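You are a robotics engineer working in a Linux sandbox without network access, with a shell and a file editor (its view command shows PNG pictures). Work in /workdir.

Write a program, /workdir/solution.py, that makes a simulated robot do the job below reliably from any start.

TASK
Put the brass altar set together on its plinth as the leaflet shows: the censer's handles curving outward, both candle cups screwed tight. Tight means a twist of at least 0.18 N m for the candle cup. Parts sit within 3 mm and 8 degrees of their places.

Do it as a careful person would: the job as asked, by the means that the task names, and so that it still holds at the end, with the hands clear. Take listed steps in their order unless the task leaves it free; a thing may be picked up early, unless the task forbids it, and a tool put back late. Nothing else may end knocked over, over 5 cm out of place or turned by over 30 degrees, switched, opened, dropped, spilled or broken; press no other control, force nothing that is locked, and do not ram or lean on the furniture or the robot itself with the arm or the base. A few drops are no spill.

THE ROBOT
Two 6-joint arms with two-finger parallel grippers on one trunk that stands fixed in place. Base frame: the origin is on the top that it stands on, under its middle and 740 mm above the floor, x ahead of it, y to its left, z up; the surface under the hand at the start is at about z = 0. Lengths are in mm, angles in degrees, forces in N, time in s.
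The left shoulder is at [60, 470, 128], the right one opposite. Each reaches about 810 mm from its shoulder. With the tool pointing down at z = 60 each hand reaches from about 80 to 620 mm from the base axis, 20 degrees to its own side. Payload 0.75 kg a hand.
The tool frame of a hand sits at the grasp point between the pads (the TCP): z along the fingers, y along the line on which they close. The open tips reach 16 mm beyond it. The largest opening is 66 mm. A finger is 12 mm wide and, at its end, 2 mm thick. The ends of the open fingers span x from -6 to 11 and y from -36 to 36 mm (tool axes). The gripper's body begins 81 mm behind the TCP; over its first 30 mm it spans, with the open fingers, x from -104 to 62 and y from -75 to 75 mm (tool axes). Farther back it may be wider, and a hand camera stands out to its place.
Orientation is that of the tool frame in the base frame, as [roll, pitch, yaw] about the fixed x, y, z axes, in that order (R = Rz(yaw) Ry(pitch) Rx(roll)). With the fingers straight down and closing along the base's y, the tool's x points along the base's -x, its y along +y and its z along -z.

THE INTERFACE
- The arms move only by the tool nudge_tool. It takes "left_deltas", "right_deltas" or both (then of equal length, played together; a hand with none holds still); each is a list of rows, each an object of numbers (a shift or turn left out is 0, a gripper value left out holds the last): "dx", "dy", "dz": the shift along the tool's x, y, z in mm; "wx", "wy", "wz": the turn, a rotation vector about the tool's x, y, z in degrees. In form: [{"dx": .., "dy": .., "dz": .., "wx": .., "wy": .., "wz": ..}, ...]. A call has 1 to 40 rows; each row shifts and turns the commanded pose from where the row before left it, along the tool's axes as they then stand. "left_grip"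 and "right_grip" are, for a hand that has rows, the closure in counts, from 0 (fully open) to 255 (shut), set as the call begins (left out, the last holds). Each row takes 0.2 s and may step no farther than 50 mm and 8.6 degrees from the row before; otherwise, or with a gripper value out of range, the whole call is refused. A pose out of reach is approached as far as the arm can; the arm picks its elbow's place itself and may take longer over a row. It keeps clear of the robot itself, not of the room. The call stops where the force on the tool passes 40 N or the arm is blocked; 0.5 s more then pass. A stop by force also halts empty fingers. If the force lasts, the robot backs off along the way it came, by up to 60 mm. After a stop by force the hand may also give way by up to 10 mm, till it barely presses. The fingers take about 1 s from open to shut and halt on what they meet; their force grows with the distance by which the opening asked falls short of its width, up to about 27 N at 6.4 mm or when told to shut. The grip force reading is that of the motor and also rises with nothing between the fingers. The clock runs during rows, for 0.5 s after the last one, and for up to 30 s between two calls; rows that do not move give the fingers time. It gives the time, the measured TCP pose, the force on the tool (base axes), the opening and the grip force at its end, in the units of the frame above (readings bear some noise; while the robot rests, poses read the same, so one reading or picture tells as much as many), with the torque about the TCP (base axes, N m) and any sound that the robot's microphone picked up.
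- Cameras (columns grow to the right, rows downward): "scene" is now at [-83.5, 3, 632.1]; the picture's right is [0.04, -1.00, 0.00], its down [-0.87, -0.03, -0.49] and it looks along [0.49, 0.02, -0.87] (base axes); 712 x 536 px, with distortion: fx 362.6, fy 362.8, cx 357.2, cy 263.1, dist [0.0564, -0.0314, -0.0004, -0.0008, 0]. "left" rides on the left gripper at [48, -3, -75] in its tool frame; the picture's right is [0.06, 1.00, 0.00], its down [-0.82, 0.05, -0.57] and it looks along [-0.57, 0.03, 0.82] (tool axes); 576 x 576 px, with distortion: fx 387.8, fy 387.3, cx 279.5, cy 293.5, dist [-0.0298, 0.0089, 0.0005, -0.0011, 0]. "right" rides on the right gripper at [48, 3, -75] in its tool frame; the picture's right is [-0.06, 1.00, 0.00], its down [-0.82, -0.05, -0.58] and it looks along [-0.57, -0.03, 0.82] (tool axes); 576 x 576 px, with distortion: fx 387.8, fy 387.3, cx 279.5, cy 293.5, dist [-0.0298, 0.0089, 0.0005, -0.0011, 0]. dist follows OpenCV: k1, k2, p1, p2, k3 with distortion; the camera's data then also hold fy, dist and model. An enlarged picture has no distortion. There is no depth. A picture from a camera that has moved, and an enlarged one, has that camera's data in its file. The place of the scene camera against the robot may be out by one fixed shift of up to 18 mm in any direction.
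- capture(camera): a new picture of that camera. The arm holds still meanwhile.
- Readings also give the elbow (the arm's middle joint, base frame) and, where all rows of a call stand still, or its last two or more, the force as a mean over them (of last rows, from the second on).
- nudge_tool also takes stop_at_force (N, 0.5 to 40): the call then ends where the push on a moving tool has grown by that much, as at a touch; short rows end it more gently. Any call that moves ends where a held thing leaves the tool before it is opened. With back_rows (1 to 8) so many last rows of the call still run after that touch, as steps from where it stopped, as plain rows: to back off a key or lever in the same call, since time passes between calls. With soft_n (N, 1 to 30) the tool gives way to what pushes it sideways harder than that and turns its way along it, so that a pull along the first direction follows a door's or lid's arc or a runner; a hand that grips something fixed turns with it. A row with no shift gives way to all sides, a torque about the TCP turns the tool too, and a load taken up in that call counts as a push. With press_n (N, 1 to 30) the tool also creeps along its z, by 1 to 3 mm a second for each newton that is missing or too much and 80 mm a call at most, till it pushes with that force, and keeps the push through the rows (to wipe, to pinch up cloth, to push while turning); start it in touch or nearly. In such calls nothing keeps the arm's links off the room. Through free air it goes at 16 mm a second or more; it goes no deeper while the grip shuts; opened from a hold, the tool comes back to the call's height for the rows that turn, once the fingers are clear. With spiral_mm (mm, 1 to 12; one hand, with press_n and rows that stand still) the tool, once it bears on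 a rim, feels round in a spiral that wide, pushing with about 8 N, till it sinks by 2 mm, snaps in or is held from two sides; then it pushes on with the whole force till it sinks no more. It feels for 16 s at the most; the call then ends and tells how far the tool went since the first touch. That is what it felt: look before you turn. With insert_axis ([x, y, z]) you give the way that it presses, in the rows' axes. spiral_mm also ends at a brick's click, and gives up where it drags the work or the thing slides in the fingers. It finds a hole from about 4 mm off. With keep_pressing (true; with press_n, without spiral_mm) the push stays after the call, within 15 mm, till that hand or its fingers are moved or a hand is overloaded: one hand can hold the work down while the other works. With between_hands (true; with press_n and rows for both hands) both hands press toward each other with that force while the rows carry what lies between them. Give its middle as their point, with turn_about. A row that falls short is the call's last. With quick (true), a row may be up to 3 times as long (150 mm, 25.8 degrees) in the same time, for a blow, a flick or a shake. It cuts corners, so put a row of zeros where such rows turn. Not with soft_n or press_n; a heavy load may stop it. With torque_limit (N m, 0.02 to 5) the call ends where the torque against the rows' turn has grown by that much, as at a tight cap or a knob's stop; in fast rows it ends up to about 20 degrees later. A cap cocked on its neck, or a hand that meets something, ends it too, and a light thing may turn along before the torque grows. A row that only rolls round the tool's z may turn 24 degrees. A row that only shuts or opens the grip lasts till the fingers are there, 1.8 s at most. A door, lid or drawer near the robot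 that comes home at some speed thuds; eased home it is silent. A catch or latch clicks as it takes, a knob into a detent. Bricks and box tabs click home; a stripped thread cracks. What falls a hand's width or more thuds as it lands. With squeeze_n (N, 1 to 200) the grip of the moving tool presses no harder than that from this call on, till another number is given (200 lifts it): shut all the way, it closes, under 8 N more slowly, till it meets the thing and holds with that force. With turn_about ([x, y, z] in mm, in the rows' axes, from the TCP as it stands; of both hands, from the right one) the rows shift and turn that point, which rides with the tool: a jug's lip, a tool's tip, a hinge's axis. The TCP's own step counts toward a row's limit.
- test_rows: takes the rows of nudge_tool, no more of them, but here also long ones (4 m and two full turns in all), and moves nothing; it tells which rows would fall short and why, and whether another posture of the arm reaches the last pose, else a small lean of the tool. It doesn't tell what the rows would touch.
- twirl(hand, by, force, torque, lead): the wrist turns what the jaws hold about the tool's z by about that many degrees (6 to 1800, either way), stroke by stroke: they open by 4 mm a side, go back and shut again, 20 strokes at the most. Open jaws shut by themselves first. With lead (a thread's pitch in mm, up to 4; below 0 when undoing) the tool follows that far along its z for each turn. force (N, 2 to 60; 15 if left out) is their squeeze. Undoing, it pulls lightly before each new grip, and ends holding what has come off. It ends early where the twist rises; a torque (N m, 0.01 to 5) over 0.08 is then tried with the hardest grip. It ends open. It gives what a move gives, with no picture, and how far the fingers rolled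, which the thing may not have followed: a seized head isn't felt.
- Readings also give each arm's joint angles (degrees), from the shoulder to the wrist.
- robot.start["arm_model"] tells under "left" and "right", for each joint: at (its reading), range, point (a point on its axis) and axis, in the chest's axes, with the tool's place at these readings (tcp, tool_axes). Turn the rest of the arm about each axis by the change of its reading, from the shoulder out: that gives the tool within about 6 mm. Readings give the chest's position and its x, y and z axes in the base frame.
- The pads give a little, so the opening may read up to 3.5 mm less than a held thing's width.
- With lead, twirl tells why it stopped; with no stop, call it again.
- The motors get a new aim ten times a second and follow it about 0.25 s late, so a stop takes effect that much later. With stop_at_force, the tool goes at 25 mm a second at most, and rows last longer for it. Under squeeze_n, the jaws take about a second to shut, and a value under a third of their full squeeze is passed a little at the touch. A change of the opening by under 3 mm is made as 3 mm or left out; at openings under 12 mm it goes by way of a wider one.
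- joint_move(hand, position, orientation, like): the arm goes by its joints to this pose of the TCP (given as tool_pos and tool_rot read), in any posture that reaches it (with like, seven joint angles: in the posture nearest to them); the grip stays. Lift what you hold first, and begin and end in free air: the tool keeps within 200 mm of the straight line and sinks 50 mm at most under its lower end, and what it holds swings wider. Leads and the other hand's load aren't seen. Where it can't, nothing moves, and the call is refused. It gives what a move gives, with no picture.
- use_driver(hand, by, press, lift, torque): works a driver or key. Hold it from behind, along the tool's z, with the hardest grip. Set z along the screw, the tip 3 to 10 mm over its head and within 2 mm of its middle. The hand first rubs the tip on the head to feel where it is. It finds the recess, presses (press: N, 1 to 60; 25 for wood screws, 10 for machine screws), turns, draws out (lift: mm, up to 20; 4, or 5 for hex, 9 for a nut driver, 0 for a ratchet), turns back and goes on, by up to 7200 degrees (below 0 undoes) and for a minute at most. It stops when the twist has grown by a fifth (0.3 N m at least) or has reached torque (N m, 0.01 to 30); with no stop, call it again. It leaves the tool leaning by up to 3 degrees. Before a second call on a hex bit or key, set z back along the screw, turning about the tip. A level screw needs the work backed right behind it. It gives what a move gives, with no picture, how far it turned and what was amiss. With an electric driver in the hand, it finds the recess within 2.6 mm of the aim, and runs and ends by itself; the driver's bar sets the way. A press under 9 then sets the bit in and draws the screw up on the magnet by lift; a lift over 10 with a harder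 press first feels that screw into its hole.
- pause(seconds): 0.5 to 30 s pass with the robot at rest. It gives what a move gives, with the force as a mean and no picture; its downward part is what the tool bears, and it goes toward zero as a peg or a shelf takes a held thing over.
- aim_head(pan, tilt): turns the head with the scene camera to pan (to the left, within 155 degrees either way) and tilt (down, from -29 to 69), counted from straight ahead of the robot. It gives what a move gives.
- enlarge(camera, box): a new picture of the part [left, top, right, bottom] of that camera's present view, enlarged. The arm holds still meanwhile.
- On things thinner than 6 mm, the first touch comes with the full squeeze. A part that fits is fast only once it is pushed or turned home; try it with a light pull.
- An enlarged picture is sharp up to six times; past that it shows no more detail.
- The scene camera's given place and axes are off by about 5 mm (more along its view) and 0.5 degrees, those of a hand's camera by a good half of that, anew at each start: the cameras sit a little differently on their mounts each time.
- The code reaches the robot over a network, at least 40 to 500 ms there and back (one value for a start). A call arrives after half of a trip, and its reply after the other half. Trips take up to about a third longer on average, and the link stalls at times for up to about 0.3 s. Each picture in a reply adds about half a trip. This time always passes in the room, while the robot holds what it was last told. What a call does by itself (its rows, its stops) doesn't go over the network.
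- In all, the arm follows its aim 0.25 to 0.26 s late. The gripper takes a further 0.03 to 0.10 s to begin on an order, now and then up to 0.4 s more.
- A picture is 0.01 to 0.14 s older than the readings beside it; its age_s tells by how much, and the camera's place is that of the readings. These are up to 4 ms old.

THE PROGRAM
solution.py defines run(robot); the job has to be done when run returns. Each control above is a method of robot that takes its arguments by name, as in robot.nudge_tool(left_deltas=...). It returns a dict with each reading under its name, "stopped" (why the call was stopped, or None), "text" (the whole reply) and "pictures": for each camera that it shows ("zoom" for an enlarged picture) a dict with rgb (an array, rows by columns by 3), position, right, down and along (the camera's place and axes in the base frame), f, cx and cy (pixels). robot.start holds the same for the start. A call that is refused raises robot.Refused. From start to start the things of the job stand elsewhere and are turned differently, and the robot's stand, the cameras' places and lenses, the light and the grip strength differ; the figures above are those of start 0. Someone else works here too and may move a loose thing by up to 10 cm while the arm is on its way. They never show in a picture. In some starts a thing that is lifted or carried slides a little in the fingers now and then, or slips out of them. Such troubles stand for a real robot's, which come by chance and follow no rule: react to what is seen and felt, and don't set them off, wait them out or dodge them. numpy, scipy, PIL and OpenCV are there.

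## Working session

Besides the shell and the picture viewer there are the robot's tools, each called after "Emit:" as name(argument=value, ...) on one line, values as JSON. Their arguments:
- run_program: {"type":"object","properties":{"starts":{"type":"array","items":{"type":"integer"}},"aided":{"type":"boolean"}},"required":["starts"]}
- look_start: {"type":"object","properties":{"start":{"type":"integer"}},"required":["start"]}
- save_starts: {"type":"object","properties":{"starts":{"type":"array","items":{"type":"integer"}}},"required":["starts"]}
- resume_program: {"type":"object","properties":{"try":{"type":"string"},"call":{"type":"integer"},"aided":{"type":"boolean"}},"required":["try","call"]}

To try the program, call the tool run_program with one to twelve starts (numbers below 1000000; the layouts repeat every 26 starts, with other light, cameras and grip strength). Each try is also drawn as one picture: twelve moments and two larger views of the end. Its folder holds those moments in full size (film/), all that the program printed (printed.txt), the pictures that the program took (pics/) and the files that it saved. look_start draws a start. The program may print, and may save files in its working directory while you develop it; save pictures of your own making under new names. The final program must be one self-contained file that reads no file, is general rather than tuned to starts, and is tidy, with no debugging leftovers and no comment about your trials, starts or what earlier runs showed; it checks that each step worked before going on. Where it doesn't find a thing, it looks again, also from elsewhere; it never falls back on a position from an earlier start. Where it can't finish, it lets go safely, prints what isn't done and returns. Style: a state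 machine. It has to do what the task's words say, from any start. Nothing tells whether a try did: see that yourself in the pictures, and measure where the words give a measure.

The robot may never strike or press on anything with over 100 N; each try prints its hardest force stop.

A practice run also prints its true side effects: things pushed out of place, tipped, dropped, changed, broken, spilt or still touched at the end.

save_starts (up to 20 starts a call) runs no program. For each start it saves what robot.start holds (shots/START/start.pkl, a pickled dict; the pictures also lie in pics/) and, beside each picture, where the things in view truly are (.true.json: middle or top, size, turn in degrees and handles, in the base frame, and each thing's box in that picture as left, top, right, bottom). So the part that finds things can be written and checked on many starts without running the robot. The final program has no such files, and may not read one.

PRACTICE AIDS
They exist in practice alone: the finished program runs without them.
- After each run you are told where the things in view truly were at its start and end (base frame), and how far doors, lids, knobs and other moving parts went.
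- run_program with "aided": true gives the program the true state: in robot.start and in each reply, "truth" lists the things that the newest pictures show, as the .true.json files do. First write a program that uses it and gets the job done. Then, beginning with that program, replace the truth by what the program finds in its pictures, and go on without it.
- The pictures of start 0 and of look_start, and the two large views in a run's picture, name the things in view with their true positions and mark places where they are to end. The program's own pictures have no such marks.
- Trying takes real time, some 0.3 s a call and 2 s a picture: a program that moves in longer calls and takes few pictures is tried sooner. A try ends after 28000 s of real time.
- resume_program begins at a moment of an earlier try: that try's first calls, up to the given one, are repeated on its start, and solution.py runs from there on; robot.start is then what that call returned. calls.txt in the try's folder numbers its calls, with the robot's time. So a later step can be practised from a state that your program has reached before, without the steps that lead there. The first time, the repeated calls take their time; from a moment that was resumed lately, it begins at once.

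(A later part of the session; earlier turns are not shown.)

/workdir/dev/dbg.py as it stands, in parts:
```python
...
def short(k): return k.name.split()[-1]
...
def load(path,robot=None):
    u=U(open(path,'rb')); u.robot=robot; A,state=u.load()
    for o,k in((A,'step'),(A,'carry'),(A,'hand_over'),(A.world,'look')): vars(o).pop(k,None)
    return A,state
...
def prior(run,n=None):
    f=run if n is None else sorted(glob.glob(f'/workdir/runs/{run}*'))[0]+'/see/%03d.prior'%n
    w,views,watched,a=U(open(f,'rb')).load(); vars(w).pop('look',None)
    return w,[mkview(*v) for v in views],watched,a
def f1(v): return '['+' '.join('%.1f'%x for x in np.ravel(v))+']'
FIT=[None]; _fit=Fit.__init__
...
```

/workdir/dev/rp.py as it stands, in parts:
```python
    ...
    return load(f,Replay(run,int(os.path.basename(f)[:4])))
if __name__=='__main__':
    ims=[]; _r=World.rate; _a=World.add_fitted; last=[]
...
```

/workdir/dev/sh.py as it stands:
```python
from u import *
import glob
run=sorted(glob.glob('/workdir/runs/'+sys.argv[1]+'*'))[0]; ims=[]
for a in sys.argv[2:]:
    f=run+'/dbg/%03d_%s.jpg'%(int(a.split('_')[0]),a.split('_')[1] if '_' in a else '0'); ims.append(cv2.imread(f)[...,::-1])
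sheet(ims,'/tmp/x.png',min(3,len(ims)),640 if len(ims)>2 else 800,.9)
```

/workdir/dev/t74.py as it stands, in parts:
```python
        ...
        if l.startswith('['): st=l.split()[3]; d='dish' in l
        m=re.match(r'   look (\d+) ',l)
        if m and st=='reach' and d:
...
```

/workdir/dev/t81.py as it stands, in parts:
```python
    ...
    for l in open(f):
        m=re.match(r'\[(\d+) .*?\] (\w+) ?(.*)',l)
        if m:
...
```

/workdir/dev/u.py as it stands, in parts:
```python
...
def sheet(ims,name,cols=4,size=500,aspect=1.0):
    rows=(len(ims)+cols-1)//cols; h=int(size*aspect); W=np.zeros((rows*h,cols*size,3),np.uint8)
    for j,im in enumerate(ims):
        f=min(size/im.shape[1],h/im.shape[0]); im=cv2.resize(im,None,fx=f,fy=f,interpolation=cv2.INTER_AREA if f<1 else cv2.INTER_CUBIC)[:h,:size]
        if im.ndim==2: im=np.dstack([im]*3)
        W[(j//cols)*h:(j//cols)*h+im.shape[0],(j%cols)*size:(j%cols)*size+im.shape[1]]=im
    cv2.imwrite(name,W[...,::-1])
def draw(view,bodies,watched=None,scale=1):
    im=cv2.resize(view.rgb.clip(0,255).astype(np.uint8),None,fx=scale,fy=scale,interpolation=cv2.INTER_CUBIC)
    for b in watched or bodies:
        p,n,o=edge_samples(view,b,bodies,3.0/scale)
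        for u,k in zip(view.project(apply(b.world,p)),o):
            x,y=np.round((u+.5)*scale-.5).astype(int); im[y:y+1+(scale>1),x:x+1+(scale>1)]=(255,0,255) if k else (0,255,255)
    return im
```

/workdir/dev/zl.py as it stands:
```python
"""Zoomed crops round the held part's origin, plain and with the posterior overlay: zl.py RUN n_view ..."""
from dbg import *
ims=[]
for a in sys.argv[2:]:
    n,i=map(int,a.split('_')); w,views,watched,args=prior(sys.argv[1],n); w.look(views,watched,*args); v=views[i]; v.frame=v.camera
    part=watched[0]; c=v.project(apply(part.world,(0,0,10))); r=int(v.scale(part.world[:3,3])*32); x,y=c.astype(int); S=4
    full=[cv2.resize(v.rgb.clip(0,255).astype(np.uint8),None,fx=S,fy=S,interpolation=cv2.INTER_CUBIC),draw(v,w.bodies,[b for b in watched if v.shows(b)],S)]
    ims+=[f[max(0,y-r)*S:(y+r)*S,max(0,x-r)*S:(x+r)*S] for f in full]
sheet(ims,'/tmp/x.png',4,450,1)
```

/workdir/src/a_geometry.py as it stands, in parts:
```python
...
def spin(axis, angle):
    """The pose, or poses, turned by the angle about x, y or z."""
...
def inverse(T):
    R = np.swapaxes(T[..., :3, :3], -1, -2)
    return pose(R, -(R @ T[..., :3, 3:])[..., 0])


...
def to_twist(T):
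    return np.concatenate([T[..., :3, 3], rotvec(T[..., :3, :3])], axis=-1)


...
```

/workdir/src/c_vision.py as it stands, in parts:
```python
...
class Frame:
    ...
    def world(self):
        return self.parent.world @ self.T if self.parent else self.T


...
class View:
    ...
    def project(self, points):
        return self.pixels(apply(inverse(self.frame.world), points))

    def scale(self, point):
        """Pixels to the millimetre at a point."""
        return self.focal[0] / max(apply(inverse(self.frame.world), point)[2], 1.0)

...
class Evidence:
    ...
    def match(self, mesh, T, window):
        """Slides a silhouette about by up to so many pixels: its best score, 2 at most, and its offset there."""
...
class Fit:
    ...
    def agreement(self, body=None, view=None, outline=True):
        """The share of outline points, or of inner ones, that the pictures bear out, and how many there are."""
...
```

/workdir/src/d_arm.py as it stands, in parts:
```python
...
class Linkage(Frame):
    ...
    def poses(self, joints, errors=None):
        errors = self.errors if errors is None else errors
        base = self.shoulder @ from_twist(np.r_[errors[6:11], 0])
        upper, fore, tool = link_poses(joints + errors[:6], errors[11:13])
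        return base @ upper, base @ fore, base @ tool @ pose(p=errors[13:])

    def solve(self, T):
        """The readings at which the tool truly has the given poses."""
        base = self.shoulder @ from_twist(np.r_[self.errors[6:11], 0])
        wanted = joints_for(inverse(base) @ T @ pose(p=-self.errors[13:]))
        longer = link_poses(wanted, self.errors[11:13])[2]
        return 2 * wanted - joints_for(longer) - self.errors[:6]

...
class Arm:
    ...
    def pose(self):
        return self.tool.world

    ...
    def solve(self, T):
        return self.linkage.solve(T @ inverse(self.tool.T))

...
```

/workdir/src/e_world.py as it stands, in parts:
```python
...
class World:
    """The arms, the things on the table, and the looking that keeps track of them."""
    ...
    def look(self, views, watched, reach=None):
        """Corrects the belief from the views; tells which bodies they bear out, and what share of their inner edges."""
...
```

View /tmp/x.png

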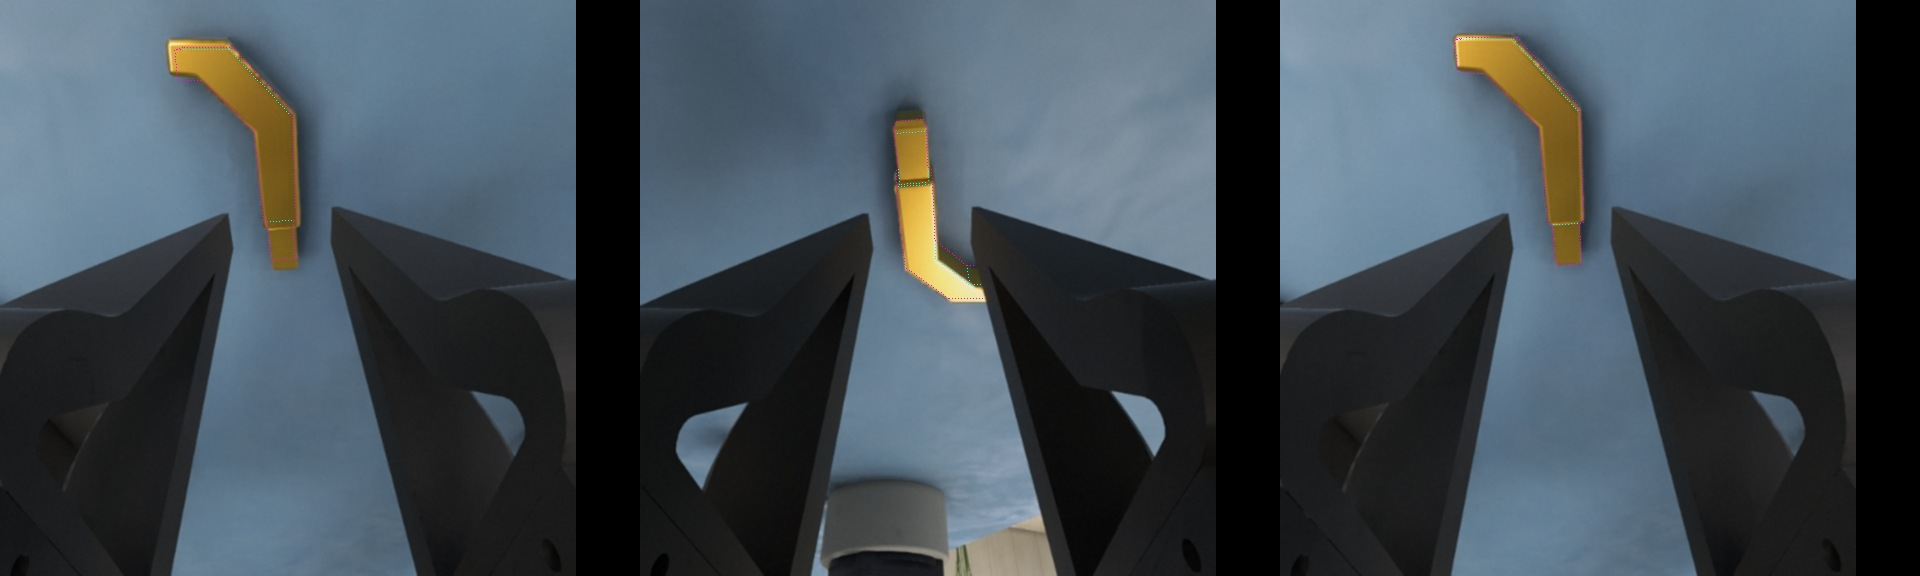

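```bash
cd /workdir/dev; cat > t83.py <<'E'
"""How the tool's place at some postures, by the belief after calibration, differs from the final belief"""
from dbg import *
for run in sorted(glob.glob('/workdir/runs/'+sys.argv[1]+'*')):
    S=sorted(glob.glob(run+'/snap/*')); A0,_=load([s for s in S if 'choose' in s][0]); A1,_=load(S[-1]); out=[]
    for a,b in zip(A0.world.arms,A1.world.arms):
        sg=np.sign(a.shoulder[1,3])
        for p in ((130,270*sg,10),(350,100*sg,10),(560,300*sg,10)):
            q=b.linkage.solve(pose(p=p)@spin('y',180)); d=a.linkage.poses(q)[2][:3,3]-b.linkage.poses(q)[2][:3,3]
            out.append('%5.1f'%d[2]+'/%3.1f'%np.hypot(*d[:2]))
        out.append('cam'+f1(a.camera.T[:3,3]-b.camera.T[:3,3]))
    print(run[-3:],*out,'eye',f1(A1.world.head.parent.T[:3,3]),f1(A0.world.eye.world[:3,3]-A1.world.eye.world[:3,3]))
E
python t83.py 027
```

```text
112   1.8/0.2   1.3/1.9   0.4/2.6 cam[0.0 -0.1 -0.0]   0.1/3.4   0.2/1.3  -1.0/1.1 cam[0.0 0.2 -0.0] eye [1.7 -3.5 -5.0] [-1.2 0.5 0.2]
113   0.5/8.7  -0.3/4.8  -0.9/1.6 cam[0.0 0.0 0.1]   0.1/2.6   1.2/1.0  -0.3/3.5 cam[-0.1 0.3 0.3] eye [-1.1 4.3 -5.9] [1.0 -2.7 -1.0]
114   3.4/8.1   0.6/2.0   0.3/2.1 cam[-0.1 0.2 -0.0]   1.3/2.2   0.2/2.8  -1.9/6.0 cam[-0.0 0.2 0.1] eye [-1.0 -2.4 -8.9] [1.0 -0.7 -0.7]
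115   1.3/6.5   0.2/5.1  -2.3/5.0 cam[0.0 0.1 0.1]  -1.2/1.6  -1.1/3.5  -2.8/2.9 cam[-0.1 -0.0 -0.1] eye [-6.8 -2.8 2.3] [3.7 -0.4 -0.5]
116   1.5/3.9   0.6/1.7  -0.0/1.9 cam[0.0 0.1 -0.0]  -0.4/3.5  -0.9/2.5  -4.1/6.7 cam[-0.1 0.3 -0.2] eye [-0.3 6.8 -4.3] [-0.6 -6.2 0.0]
117   0.6/0.8   0.9/1.9   1.2/2.3 cam[0.0 -0.0 -0.0]  -0.5/2.6  -0.3/0.5  -1.7/1.1 cam[-0.0 0.0 0.0] eye [-1.4 -0.1 -6.7] [-0.6 -0.8 -0.2]
118   0.3/2.4   0.0/4.1  -2.4/4.2 cam[-0.2 0.1 -0.2]   1.1/3.9  -0.4/2.6  -2.4/2.5 cam[0.0 0.1 -0.0] eye [-6.1 0.8 -5.5] [3.8 0.2 1.4]
119   0.0/3.1   0.0/5.1   0.6/5.3 cam[-0.0 0.3 -0.0]   3.5/5.3  -0.7/1.2  -4.8/1.5 cam[0.0 0.3 0.5] eye [0.2 0.9 -12.9] [0.7 1.2 -0.8]
120  -1.3/0.9  -1.2/1.6  -1.6/1.7 cam[0.1 -0.1 0.1]   0.0/1.1   0.0/1.8  -1.3/1.9 cam[0.2 0.2 0.1] eye [2.0 4.0 -11.0] [-1.0 -3.1 -0.7]
121   1.9/1.7   1.2/0.6   1.0/1.5 cam[-0.1 0.0 -0.0]   1.5/1.7   0.4/1.3  -1.2/2.5 cam[-0.0 0.1 -0.0] eye [2.7 0.9 -10.1] [-0.4 -4.0 -0.4]
122   1.1/4.9  -7.7/4.5  -1.5/7.1 cam[-2.0 1.6 6.2]  -1.3/3.1   1.5/6.5   1.1/7.6 cam[0.1 -0.1 -0.1] eye [-0.4 -2.0 -10.9] [-0.1 -7.9 -0.8]
124   0.5/1.0   1.8/0.7   1.4/1.2 cam[-0.3 0.0 -0.3]   0.6/3.3   0.0/1.5  -1.2/2.2 cam[-0.0 0.1 -0.0] eye [6.5 0.7 -10.3] [-1.2 0.7 0.6]
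```

```bash
cd /workdir/dev; cat > t84.py <<'E'
from dbg import *
run=glob.glob('/workdir/runs/'+sys.argv[1]+'*')[0]
S=sorted(glob.glob(run+'/snap/*')); A0,_=load(S[0]); last=None
for s in S[:int(sys.argv[2])]:
    A,_=load(s); out=[]
    for a0,a in zip(A0.world.arms,A.world.arms):
        sg=np.sign(a.shoulder[1,3]); q=a0.linkage.solve(pose(p=(130,270*sg,10))@spin('y',180))
        out.append(f1(to_twist(inverse(a0.camera.T)@a.camera.T))+' z%.0f'%a.linkage.poses(q)[2][2,3])
    if out!=last and ('calib' in s or 'survey' in s or 'grasp' in s or 'choose' in s): print(os.path.basename(s)[:9],*out); last=out
E
python t84.py 027_start122 90; python sh.py 027_start122 1_0 2_0 12_0 5_0 6_0 7_0
```

```text
0013_surv [-1.6 2.1 5.7 0.3 0.2 0.1] z10 [0.2 1.4 1.0 0.0 -0.0 0.0] z10
0033_cali [-1.6 2.2 5.5 0.4 0.2 0.1] z10 [0.2 1.4 1.0 0.0 -0.0 0.0] z10
0036_cali [-1.5 2.2 5.7 0.4 0.2 0.1] z10 [0.2 1.4 1.0 0.0 -0.0 0.0] z10
0039_cali [-0.9 1.3 8.6 0.3 -0.3 -0.1] z12 [0.2 1.4 1.0 0.0 -0.0 0.0] z10
0044_cali [0.3 -0.5 14.3 0.1 -1.1 -0.3] z13 [0.2 1.4 1.0 0.0 -0.0 0.0] z10
0047_cali [0.3 -0.4 14.3 0.1 -1.1 -0.3] z13 [0.3 1.6 1.0 0.2 -0.0 0.0] z11
0050_surv [0.3 -0.5 14.3 0.1 -1.1 -0.3] z13 [0.0 1.4 1.0 -0.0 0.1 0.0] z11
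0059_choo [0.3 -0.4 14.2 0.1 -1.1 -0.3] z14 [0.2 1.5 1.0 0.1 0.0 0.0] z20
0065_choo [0.3 -0.4 14.2 0.1 -1.1 -0.3] z14 [0.2 1.5 0.9 0.1 0.0 0.0] z23
0071_gras [0.3 -0.4 14.3 0.1 -1.1 -0.3] z14 [0.2 1.6 0.9 0.1 -0.0 0.0] z27
0106_choo [0.1 -0.5 14.4 0.1 -1.0 -0.3] z16 [0.2 1.7 0.9 0.2 0.0 0.0] z28
0115_choo [-0.2 0.1 12.6 0.2 -0.7 -0.2] z14 [0.2 1.7 0.9 0.2 -0.0 0.0] z27
0121_gras [-0.4 0.5 11.7 0.3 -0.6 -0.2] z12 [0.2 1.7 0.9 0.2 -0.0 0.0] z27
0154_choo [-0.6 1.0 10.4 0.5 -0.5 -0.1] z12 [0.3 1.6 1.0 0.2 -0.0 0.0] z25
0160_gras [-0.6 1.1 10.2 0.5 -0.4 -0.1] z14 [0.3 1.6 1.0 0.2 -0.0 0.0] z25
0194_choo [-0.7 1.3 9.2 0.5 -0.3 -0.1] z13 [0.3 1.6 1.0 0.2 -0.0 0.0] z25
0200_gras [-0.8 1.4 9.0 0.5 -0.3 -0.1] z13 [0.3 1.6 1.0 0.2 -0.0 0.0] z25
0228_choo [-0.8 1.4 8.9 0.5 -0.3 -0.1] z13 [0.2 1.6 1.0 0.2 -0.0 0.0] z25
0234_gras [-0.9 1.4 8.9 0.5 -0.2 -0.1] z13 [0.2 1.6 1.0 0.2 -0.0 0.0] z25
0268_choo [-0.8 1.4 9.0 0.5 -0.3 -0.1] z13 [0.2 1.6 1.0 0.2 0.0 0.0] z24
0277_gras [-0.9 1.4 9.0 0.5 -0.3 -0.1] z13 [0.2 1.6 1.0 0.2 0.0 0.0] z23
0329_choo [-0.9 1.3 9.1 0.5 -0.2 -0.1] z13 [0.2 1.6 1.0 0.1 0.0 0.0] z23
0354_gras [-0.9 1.3 9.0 0.5 -0.2 -0.1] z13 [0.1 1.5 1.0 0.1 0.0 0.0] z20
0371_gras [-0.8 1.4 8.8 0.5 -0.3 -0.1] z13 [0.1 1.3 1.0 -0.1 0.1 0.0] z13
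0426_choo [-0.9 1.5 8.6 0.5 -0.3 -0.1] z13 [0.1 1.3 1.0 -0.1 0.1 0.0] z15
0432_gras [-0.9 1.5 8.5 0.5 -0.2 -0.1] z13 [0.1 1.3 1.0 -0.1 0.1 0.0] z14
```

View /tmp/x.png

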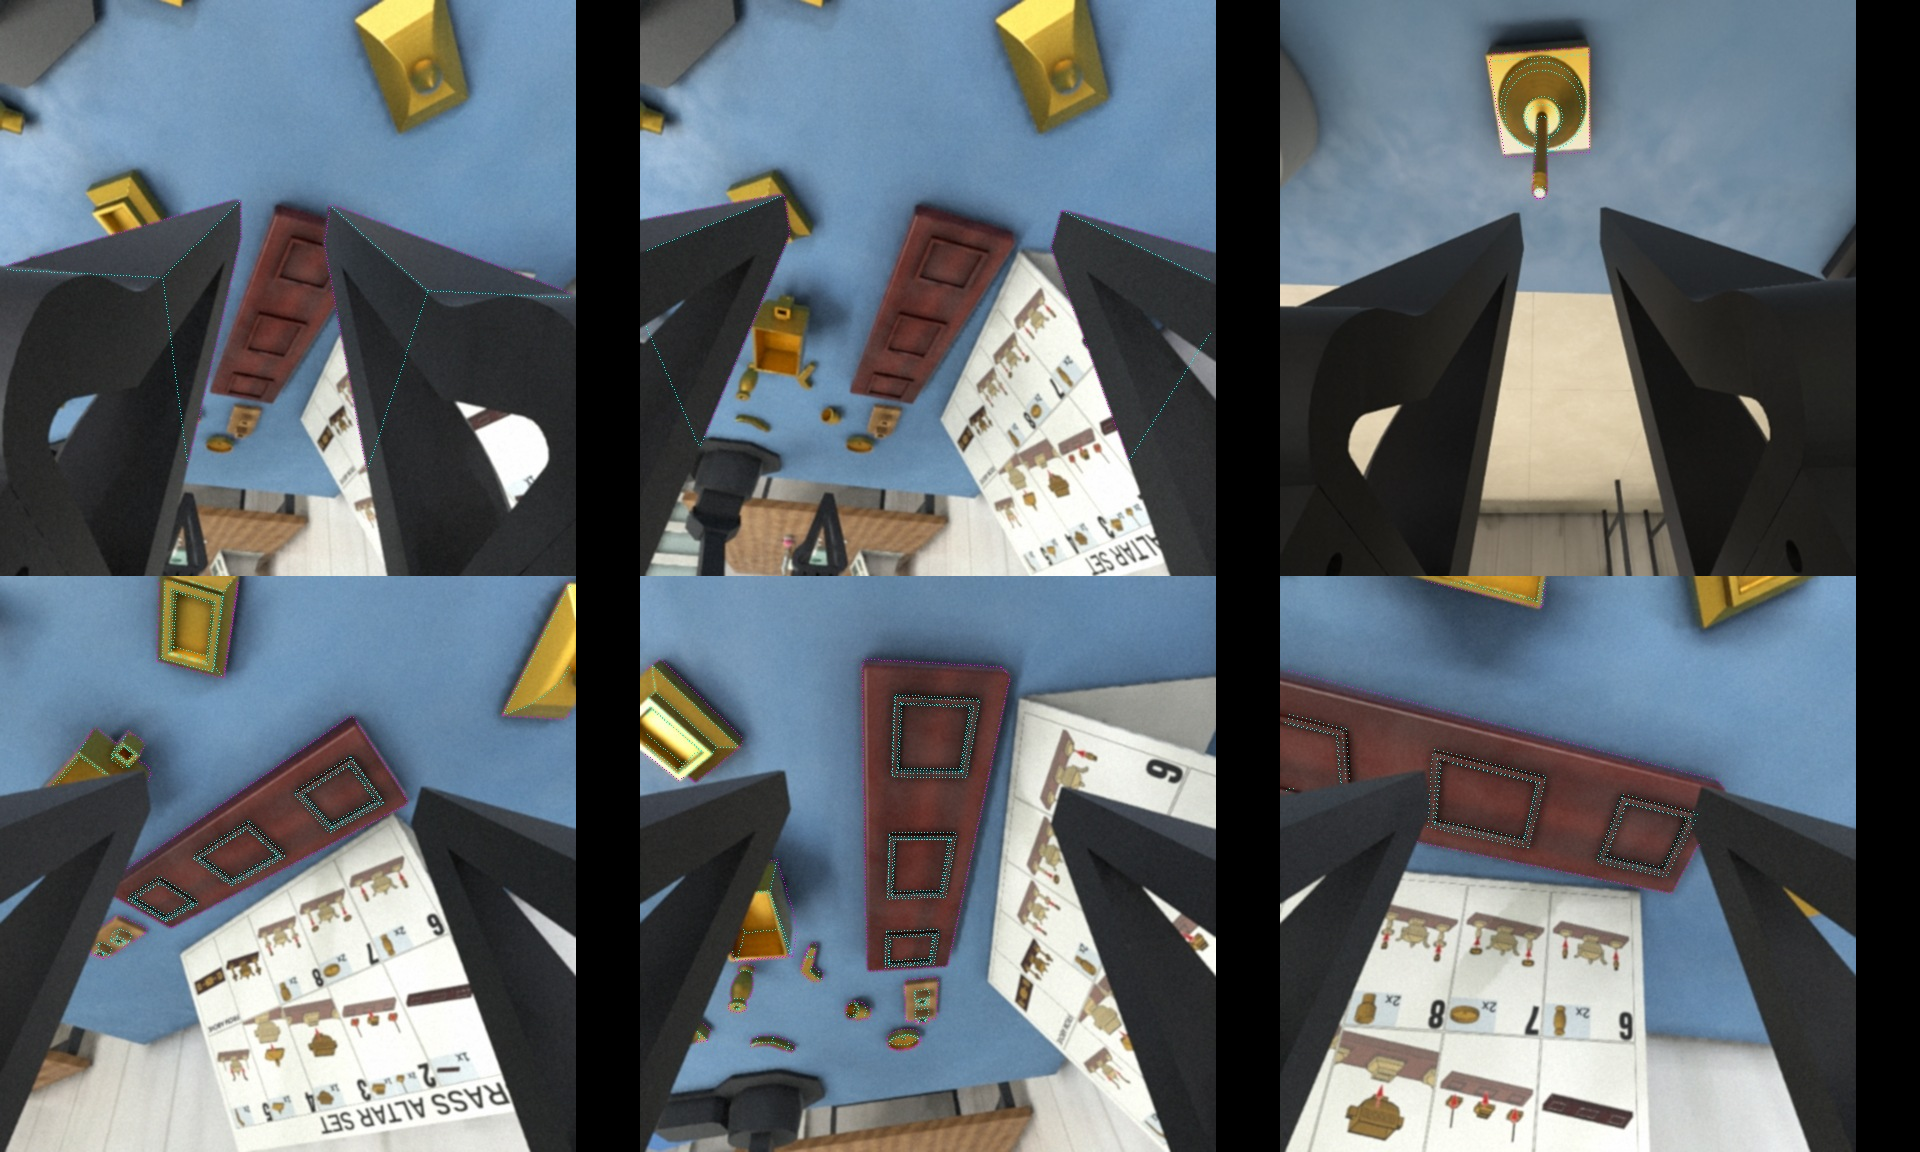

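```bash
cd /workdir/dev; awk '/^\[/{n=substr($1,2)+0} n>=13&&n<=85' ../runs/027_start122/trace.txt | grep -v "\] decide\|calibrate\|look [5-9] \|look 10" | grep -i "foot\|^\[\|push\|shut" | cut -c1-150 | head -40; python zl.py 027_start122 12_0 12_1 14_0 14_1
```

```text
[13 25s 20r] survey 
   found foot q0.82 [15.0 -185.5 54.6] tilt 0
   found foot q0.89 [204.5 479.2 54.6] tilt 0
[50 93s 128r] survey 
[54 101s 134r] choose 
[54 101s 159r] reach take:r10 seat:r10 first foot
   look 12 s5.3 foot:56/79 
[59 117s 168r] choose 
[59 117s 178r] reach take:r10 seat:r10 first foot
   look 13 s2.4 foot:59/79 
[65 129s 187r] choose 
[65 129s 196r] reach take:r10 seat:r10 first foot
   look 14 s3.8 foot:56/69 
[71 142s 205r] grasp 
      push [-0.4 0.7 -1.6] miss [0.1 -0.3 1.3] F [3.0 0.4 16.9]
      push [0.0 0.0 1.0] miss [0.9 0.4 -0.8] F [1.0 1.9 -8.6]
      shut 5.3 of 6 force 32.7
   look 15 s3.1 foot:69 
[78 153s 212r] carry seat:r5 first foot
[80 164s 221r] align 
   look 16 s8.4 foot:85/93/73 plinth:96/100/91 
   look 17 s5.2 foot:93/90/81 plinth:87/98/91 
```

View /tmp/x.png

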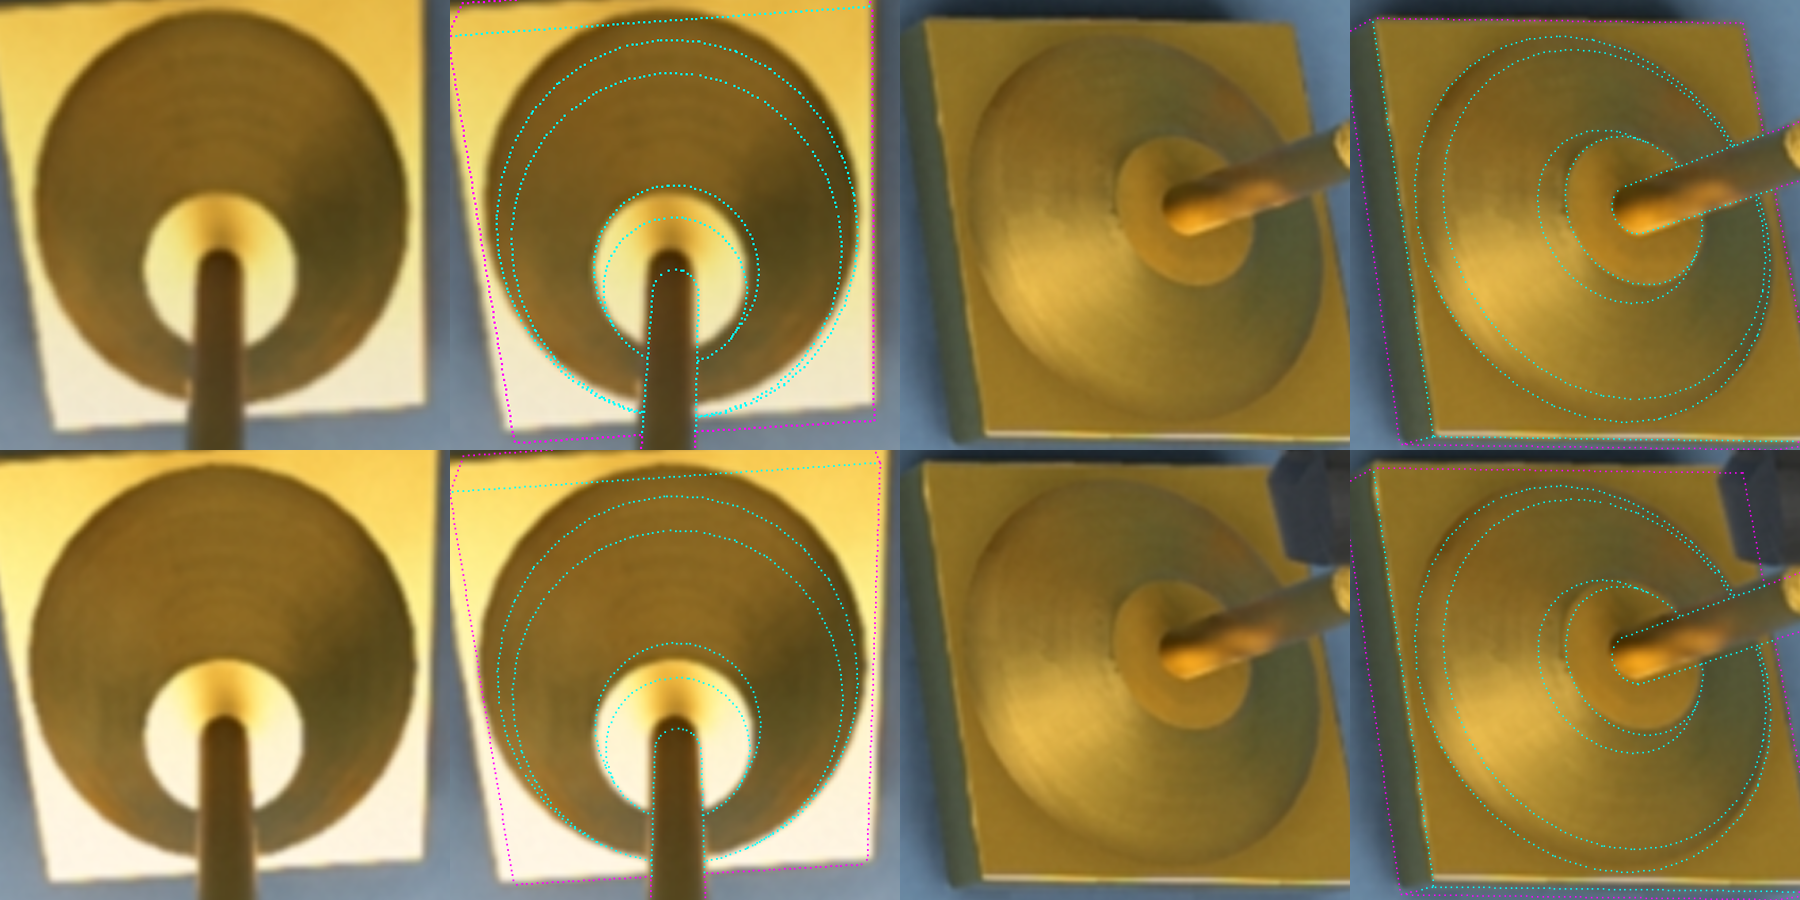

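```bash
cd /workdir/dev; cat > t85.py <<'E'
"""Pre-grasp looks: the tool's height after the look against the height by the run's final calibration"""
from dbg import *
import re
def cases(pats):
  for pat in pats:
    for run in sorted(glob.glob('/workdir/runs/'+pat+'*')):
        S=sorted(glob.glob(run+'/snap/*')); A1,_=load(S[-1]); st=None
        for l in open(run+'/trace.txt'):
            m=re.match(r'\[(\d+) .*?\] (\w+)',l)
            if m: st=m[2]
            m=re.match(r'   look (\d+) ',l)
            if m and st=='reach' and 'dish' not in l: yield run,int(m[1]),A1
def one(run,n,A1,look=None):
    w,views,watched,a=prior(run+'/see/%03d.prior'%n); part=watched[0]; k=[arm.camera for arm in w.arms].index(views[0].camera); arm=w.arms[k]; b=A1.world.arms[k]
    ref=(b.linkage.poses(arm.joints)[2]@b.camera.T)[2,3]; z0=arm.camera.world[2,3]
    seen=(look or World.look)(w,views,watched); f=FIT[0]
    return part,z0-ref,arm.camera.world[2,3]-ref,f.agreement(part,views[0])[0],f.agreement(part,views[0],outline=False)[0],f.surprise
if __name__=='__main__':
    R=[]
    for run,n,A1 in cases(sys.argv[1:]):
        part,e0,e1,o,i,s=one(run,n,A1); R.append((e0,e1,o,i,s))
        if abs(e1)>3 or o<.7: print(run[-3:],n,short(part.kind),'before %.1f after %.1f outline %.2f inner %.2f s%.1f'%(e0,e1,o,i,s))
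    R=np.array(R); print(len(R),'rms',np.sqrt((R[:,:2]**2).mean(0)).round(2),'mean',R.mean(0).round(2))
E
time python t85.py 027
```

```text
113 18 foot before 0.8 after 2.0 outline 0.61 inner 0.35 s5.1
113 19 foot before 1.7 after 2.7 outline 0.63 inner 0.29 s1.8
116 32 bowl before 1.9 after 4.6 outline 0.72 inner 0.22 s3.6
116 47 handle before 3.8 after 3.2 outline 0.89 inner 0.97 s5.8
117 50 handle before 0.1 after 0.2 outline 0.64 inner 0.66 s0.7
118 18 foot before -1.0 after 7.2 outline 0.71 inner 0.30 s8.7
121 12 handle before 0.5 after 0.8 outline 0.62 inner 0.97 s0.6
122 12 foot before 0.0 after 5.6 outline 0.62 inner 0.35 s5.4
122 13 foot before 5.3 after 7.2 outline 0.60 inner 0.36 s2.5
122 14 foot before 8.1 after 10.1 outline 0.56 inner 0.38 s3.8
122 53 handle before 10.6 after 9.9 outline 0.42 inner 0.50 s2.4
122 55 handle before 10.3 after 7.1 outline 0.76 inner 0.45 s7.1
124 49 handle before 0.3 after 0.5 outline 0.70 inner 0.93 s1.5
149 rms [1.97 1.81] mean [0.71 0.43 0.9  0.8  2.39]
real	0m27.654s
user	0m54.137s
sys	0m0.269s
```

```bash
cd /workdir/dev; cat > t86.py <<'E'
from dbg import *
ims=[]
for a in sys.argv[1:]:
    r,n=a.split(':'); w,views,watched,args=prior(r,int(n)); part=watched[0]; v=views[0]
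    c=v.project(part.middle); r=int(v.scale(part.middle)*part.mesh.radius*.95); x,y=c.astype(int); S=3
    crop=lambda f:f[max(0,y-r)*S:(y+r)*S,max(0,x-r)*S:(x+r)*S]
    raw=cv2.resize(v.rgb.clip(0,255).astype(np.uint8),None,fx=S,fy=S,interpolation=cv2.INTER_CUBIC); before=draw(v,w.bodies,[part],S)
    w.look(views,watched,*args); v.frame=v.camera
    ims+=[crop(raw),crop(before),crop(draw(v,w.bodies,[part],S))]
sheet(ims,'/tmp/x.png',3,480,1)
E
python t86.py 027_start118:18 027_start116:32 027_start113:18
```

```text
(no output)
```

View /tmp/x.png

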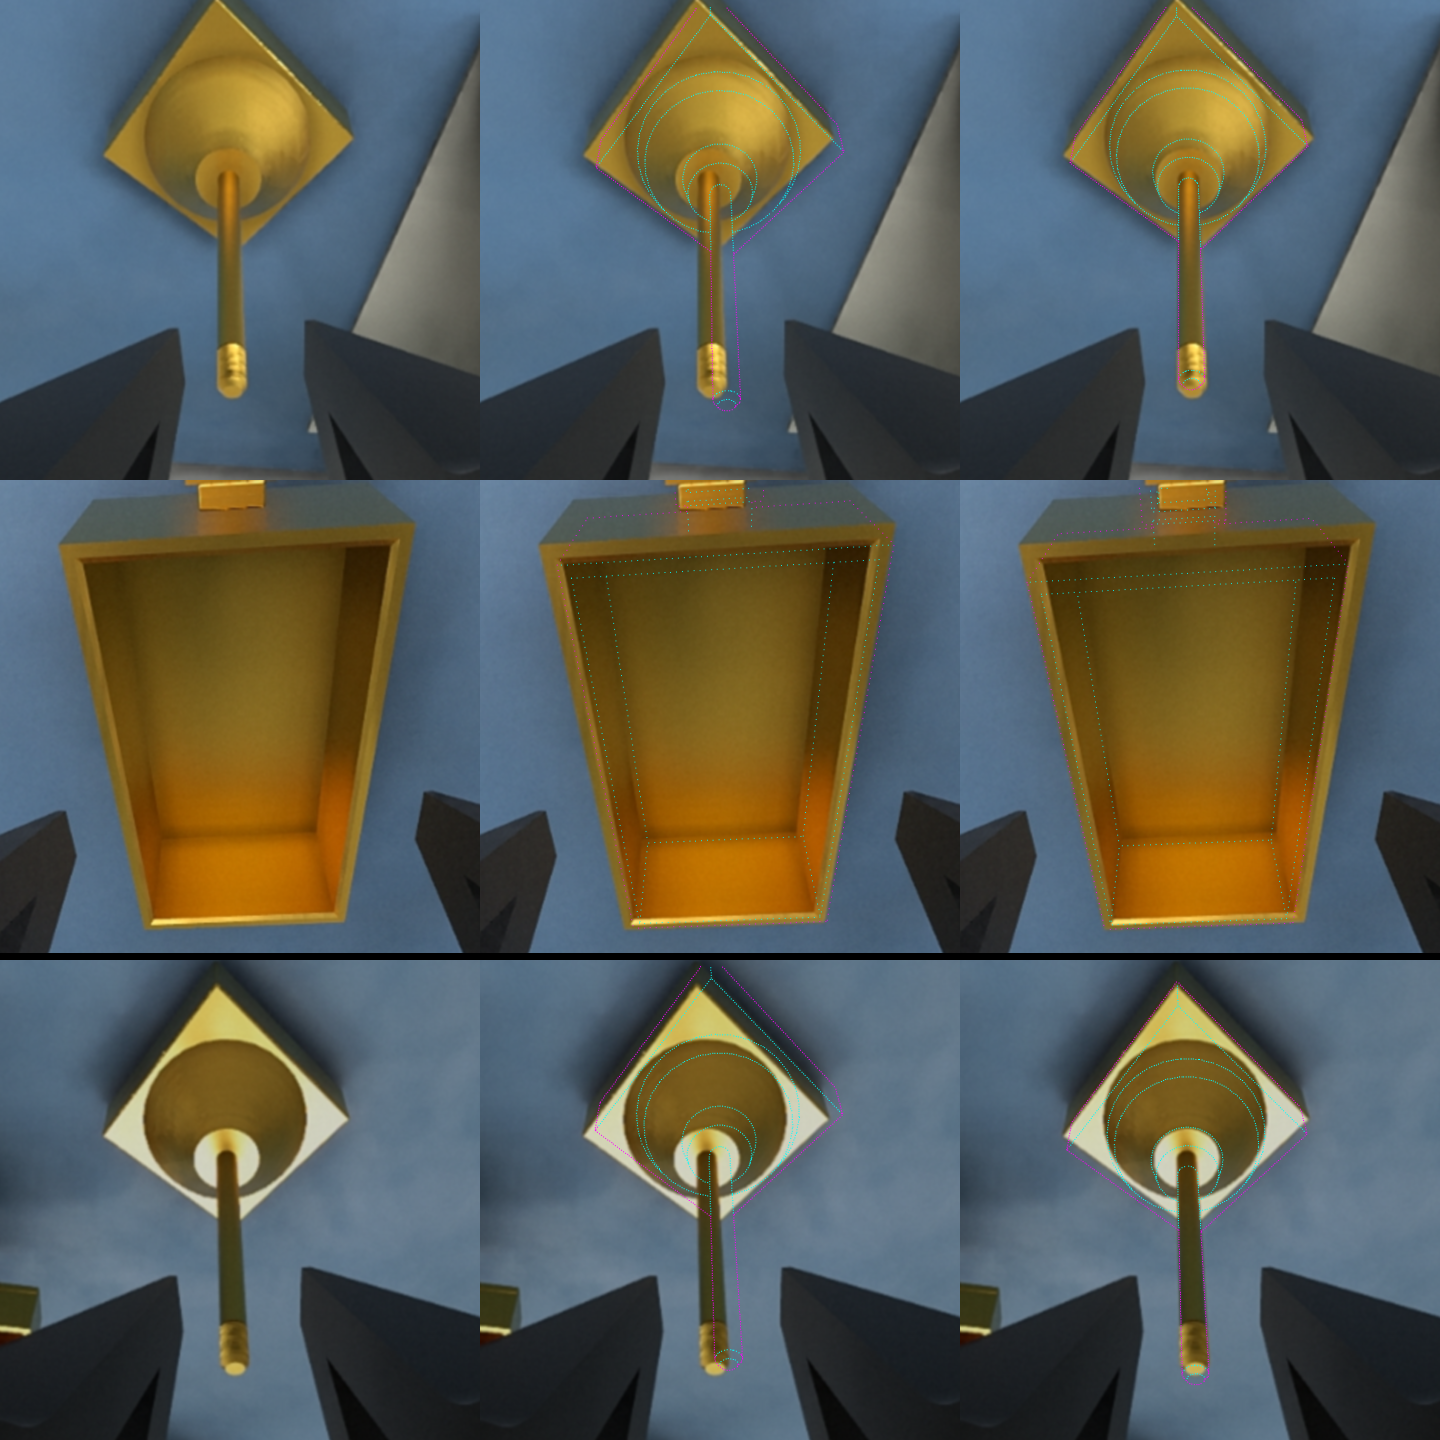

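```bash
cd /workdir; ls; wc -l src/*.py
```

```text
build.py
dev
old
pics
runs
shots
solution.py
src
start0
   195 src/a_geometry.py
   203 src/b_shapes.py
   473 src/c_vision.py
   264 src/d_arm.py
   346 src/e_world.py
   346 src/f_planner.py
   505 src/g_machine.py
  2332 total
```

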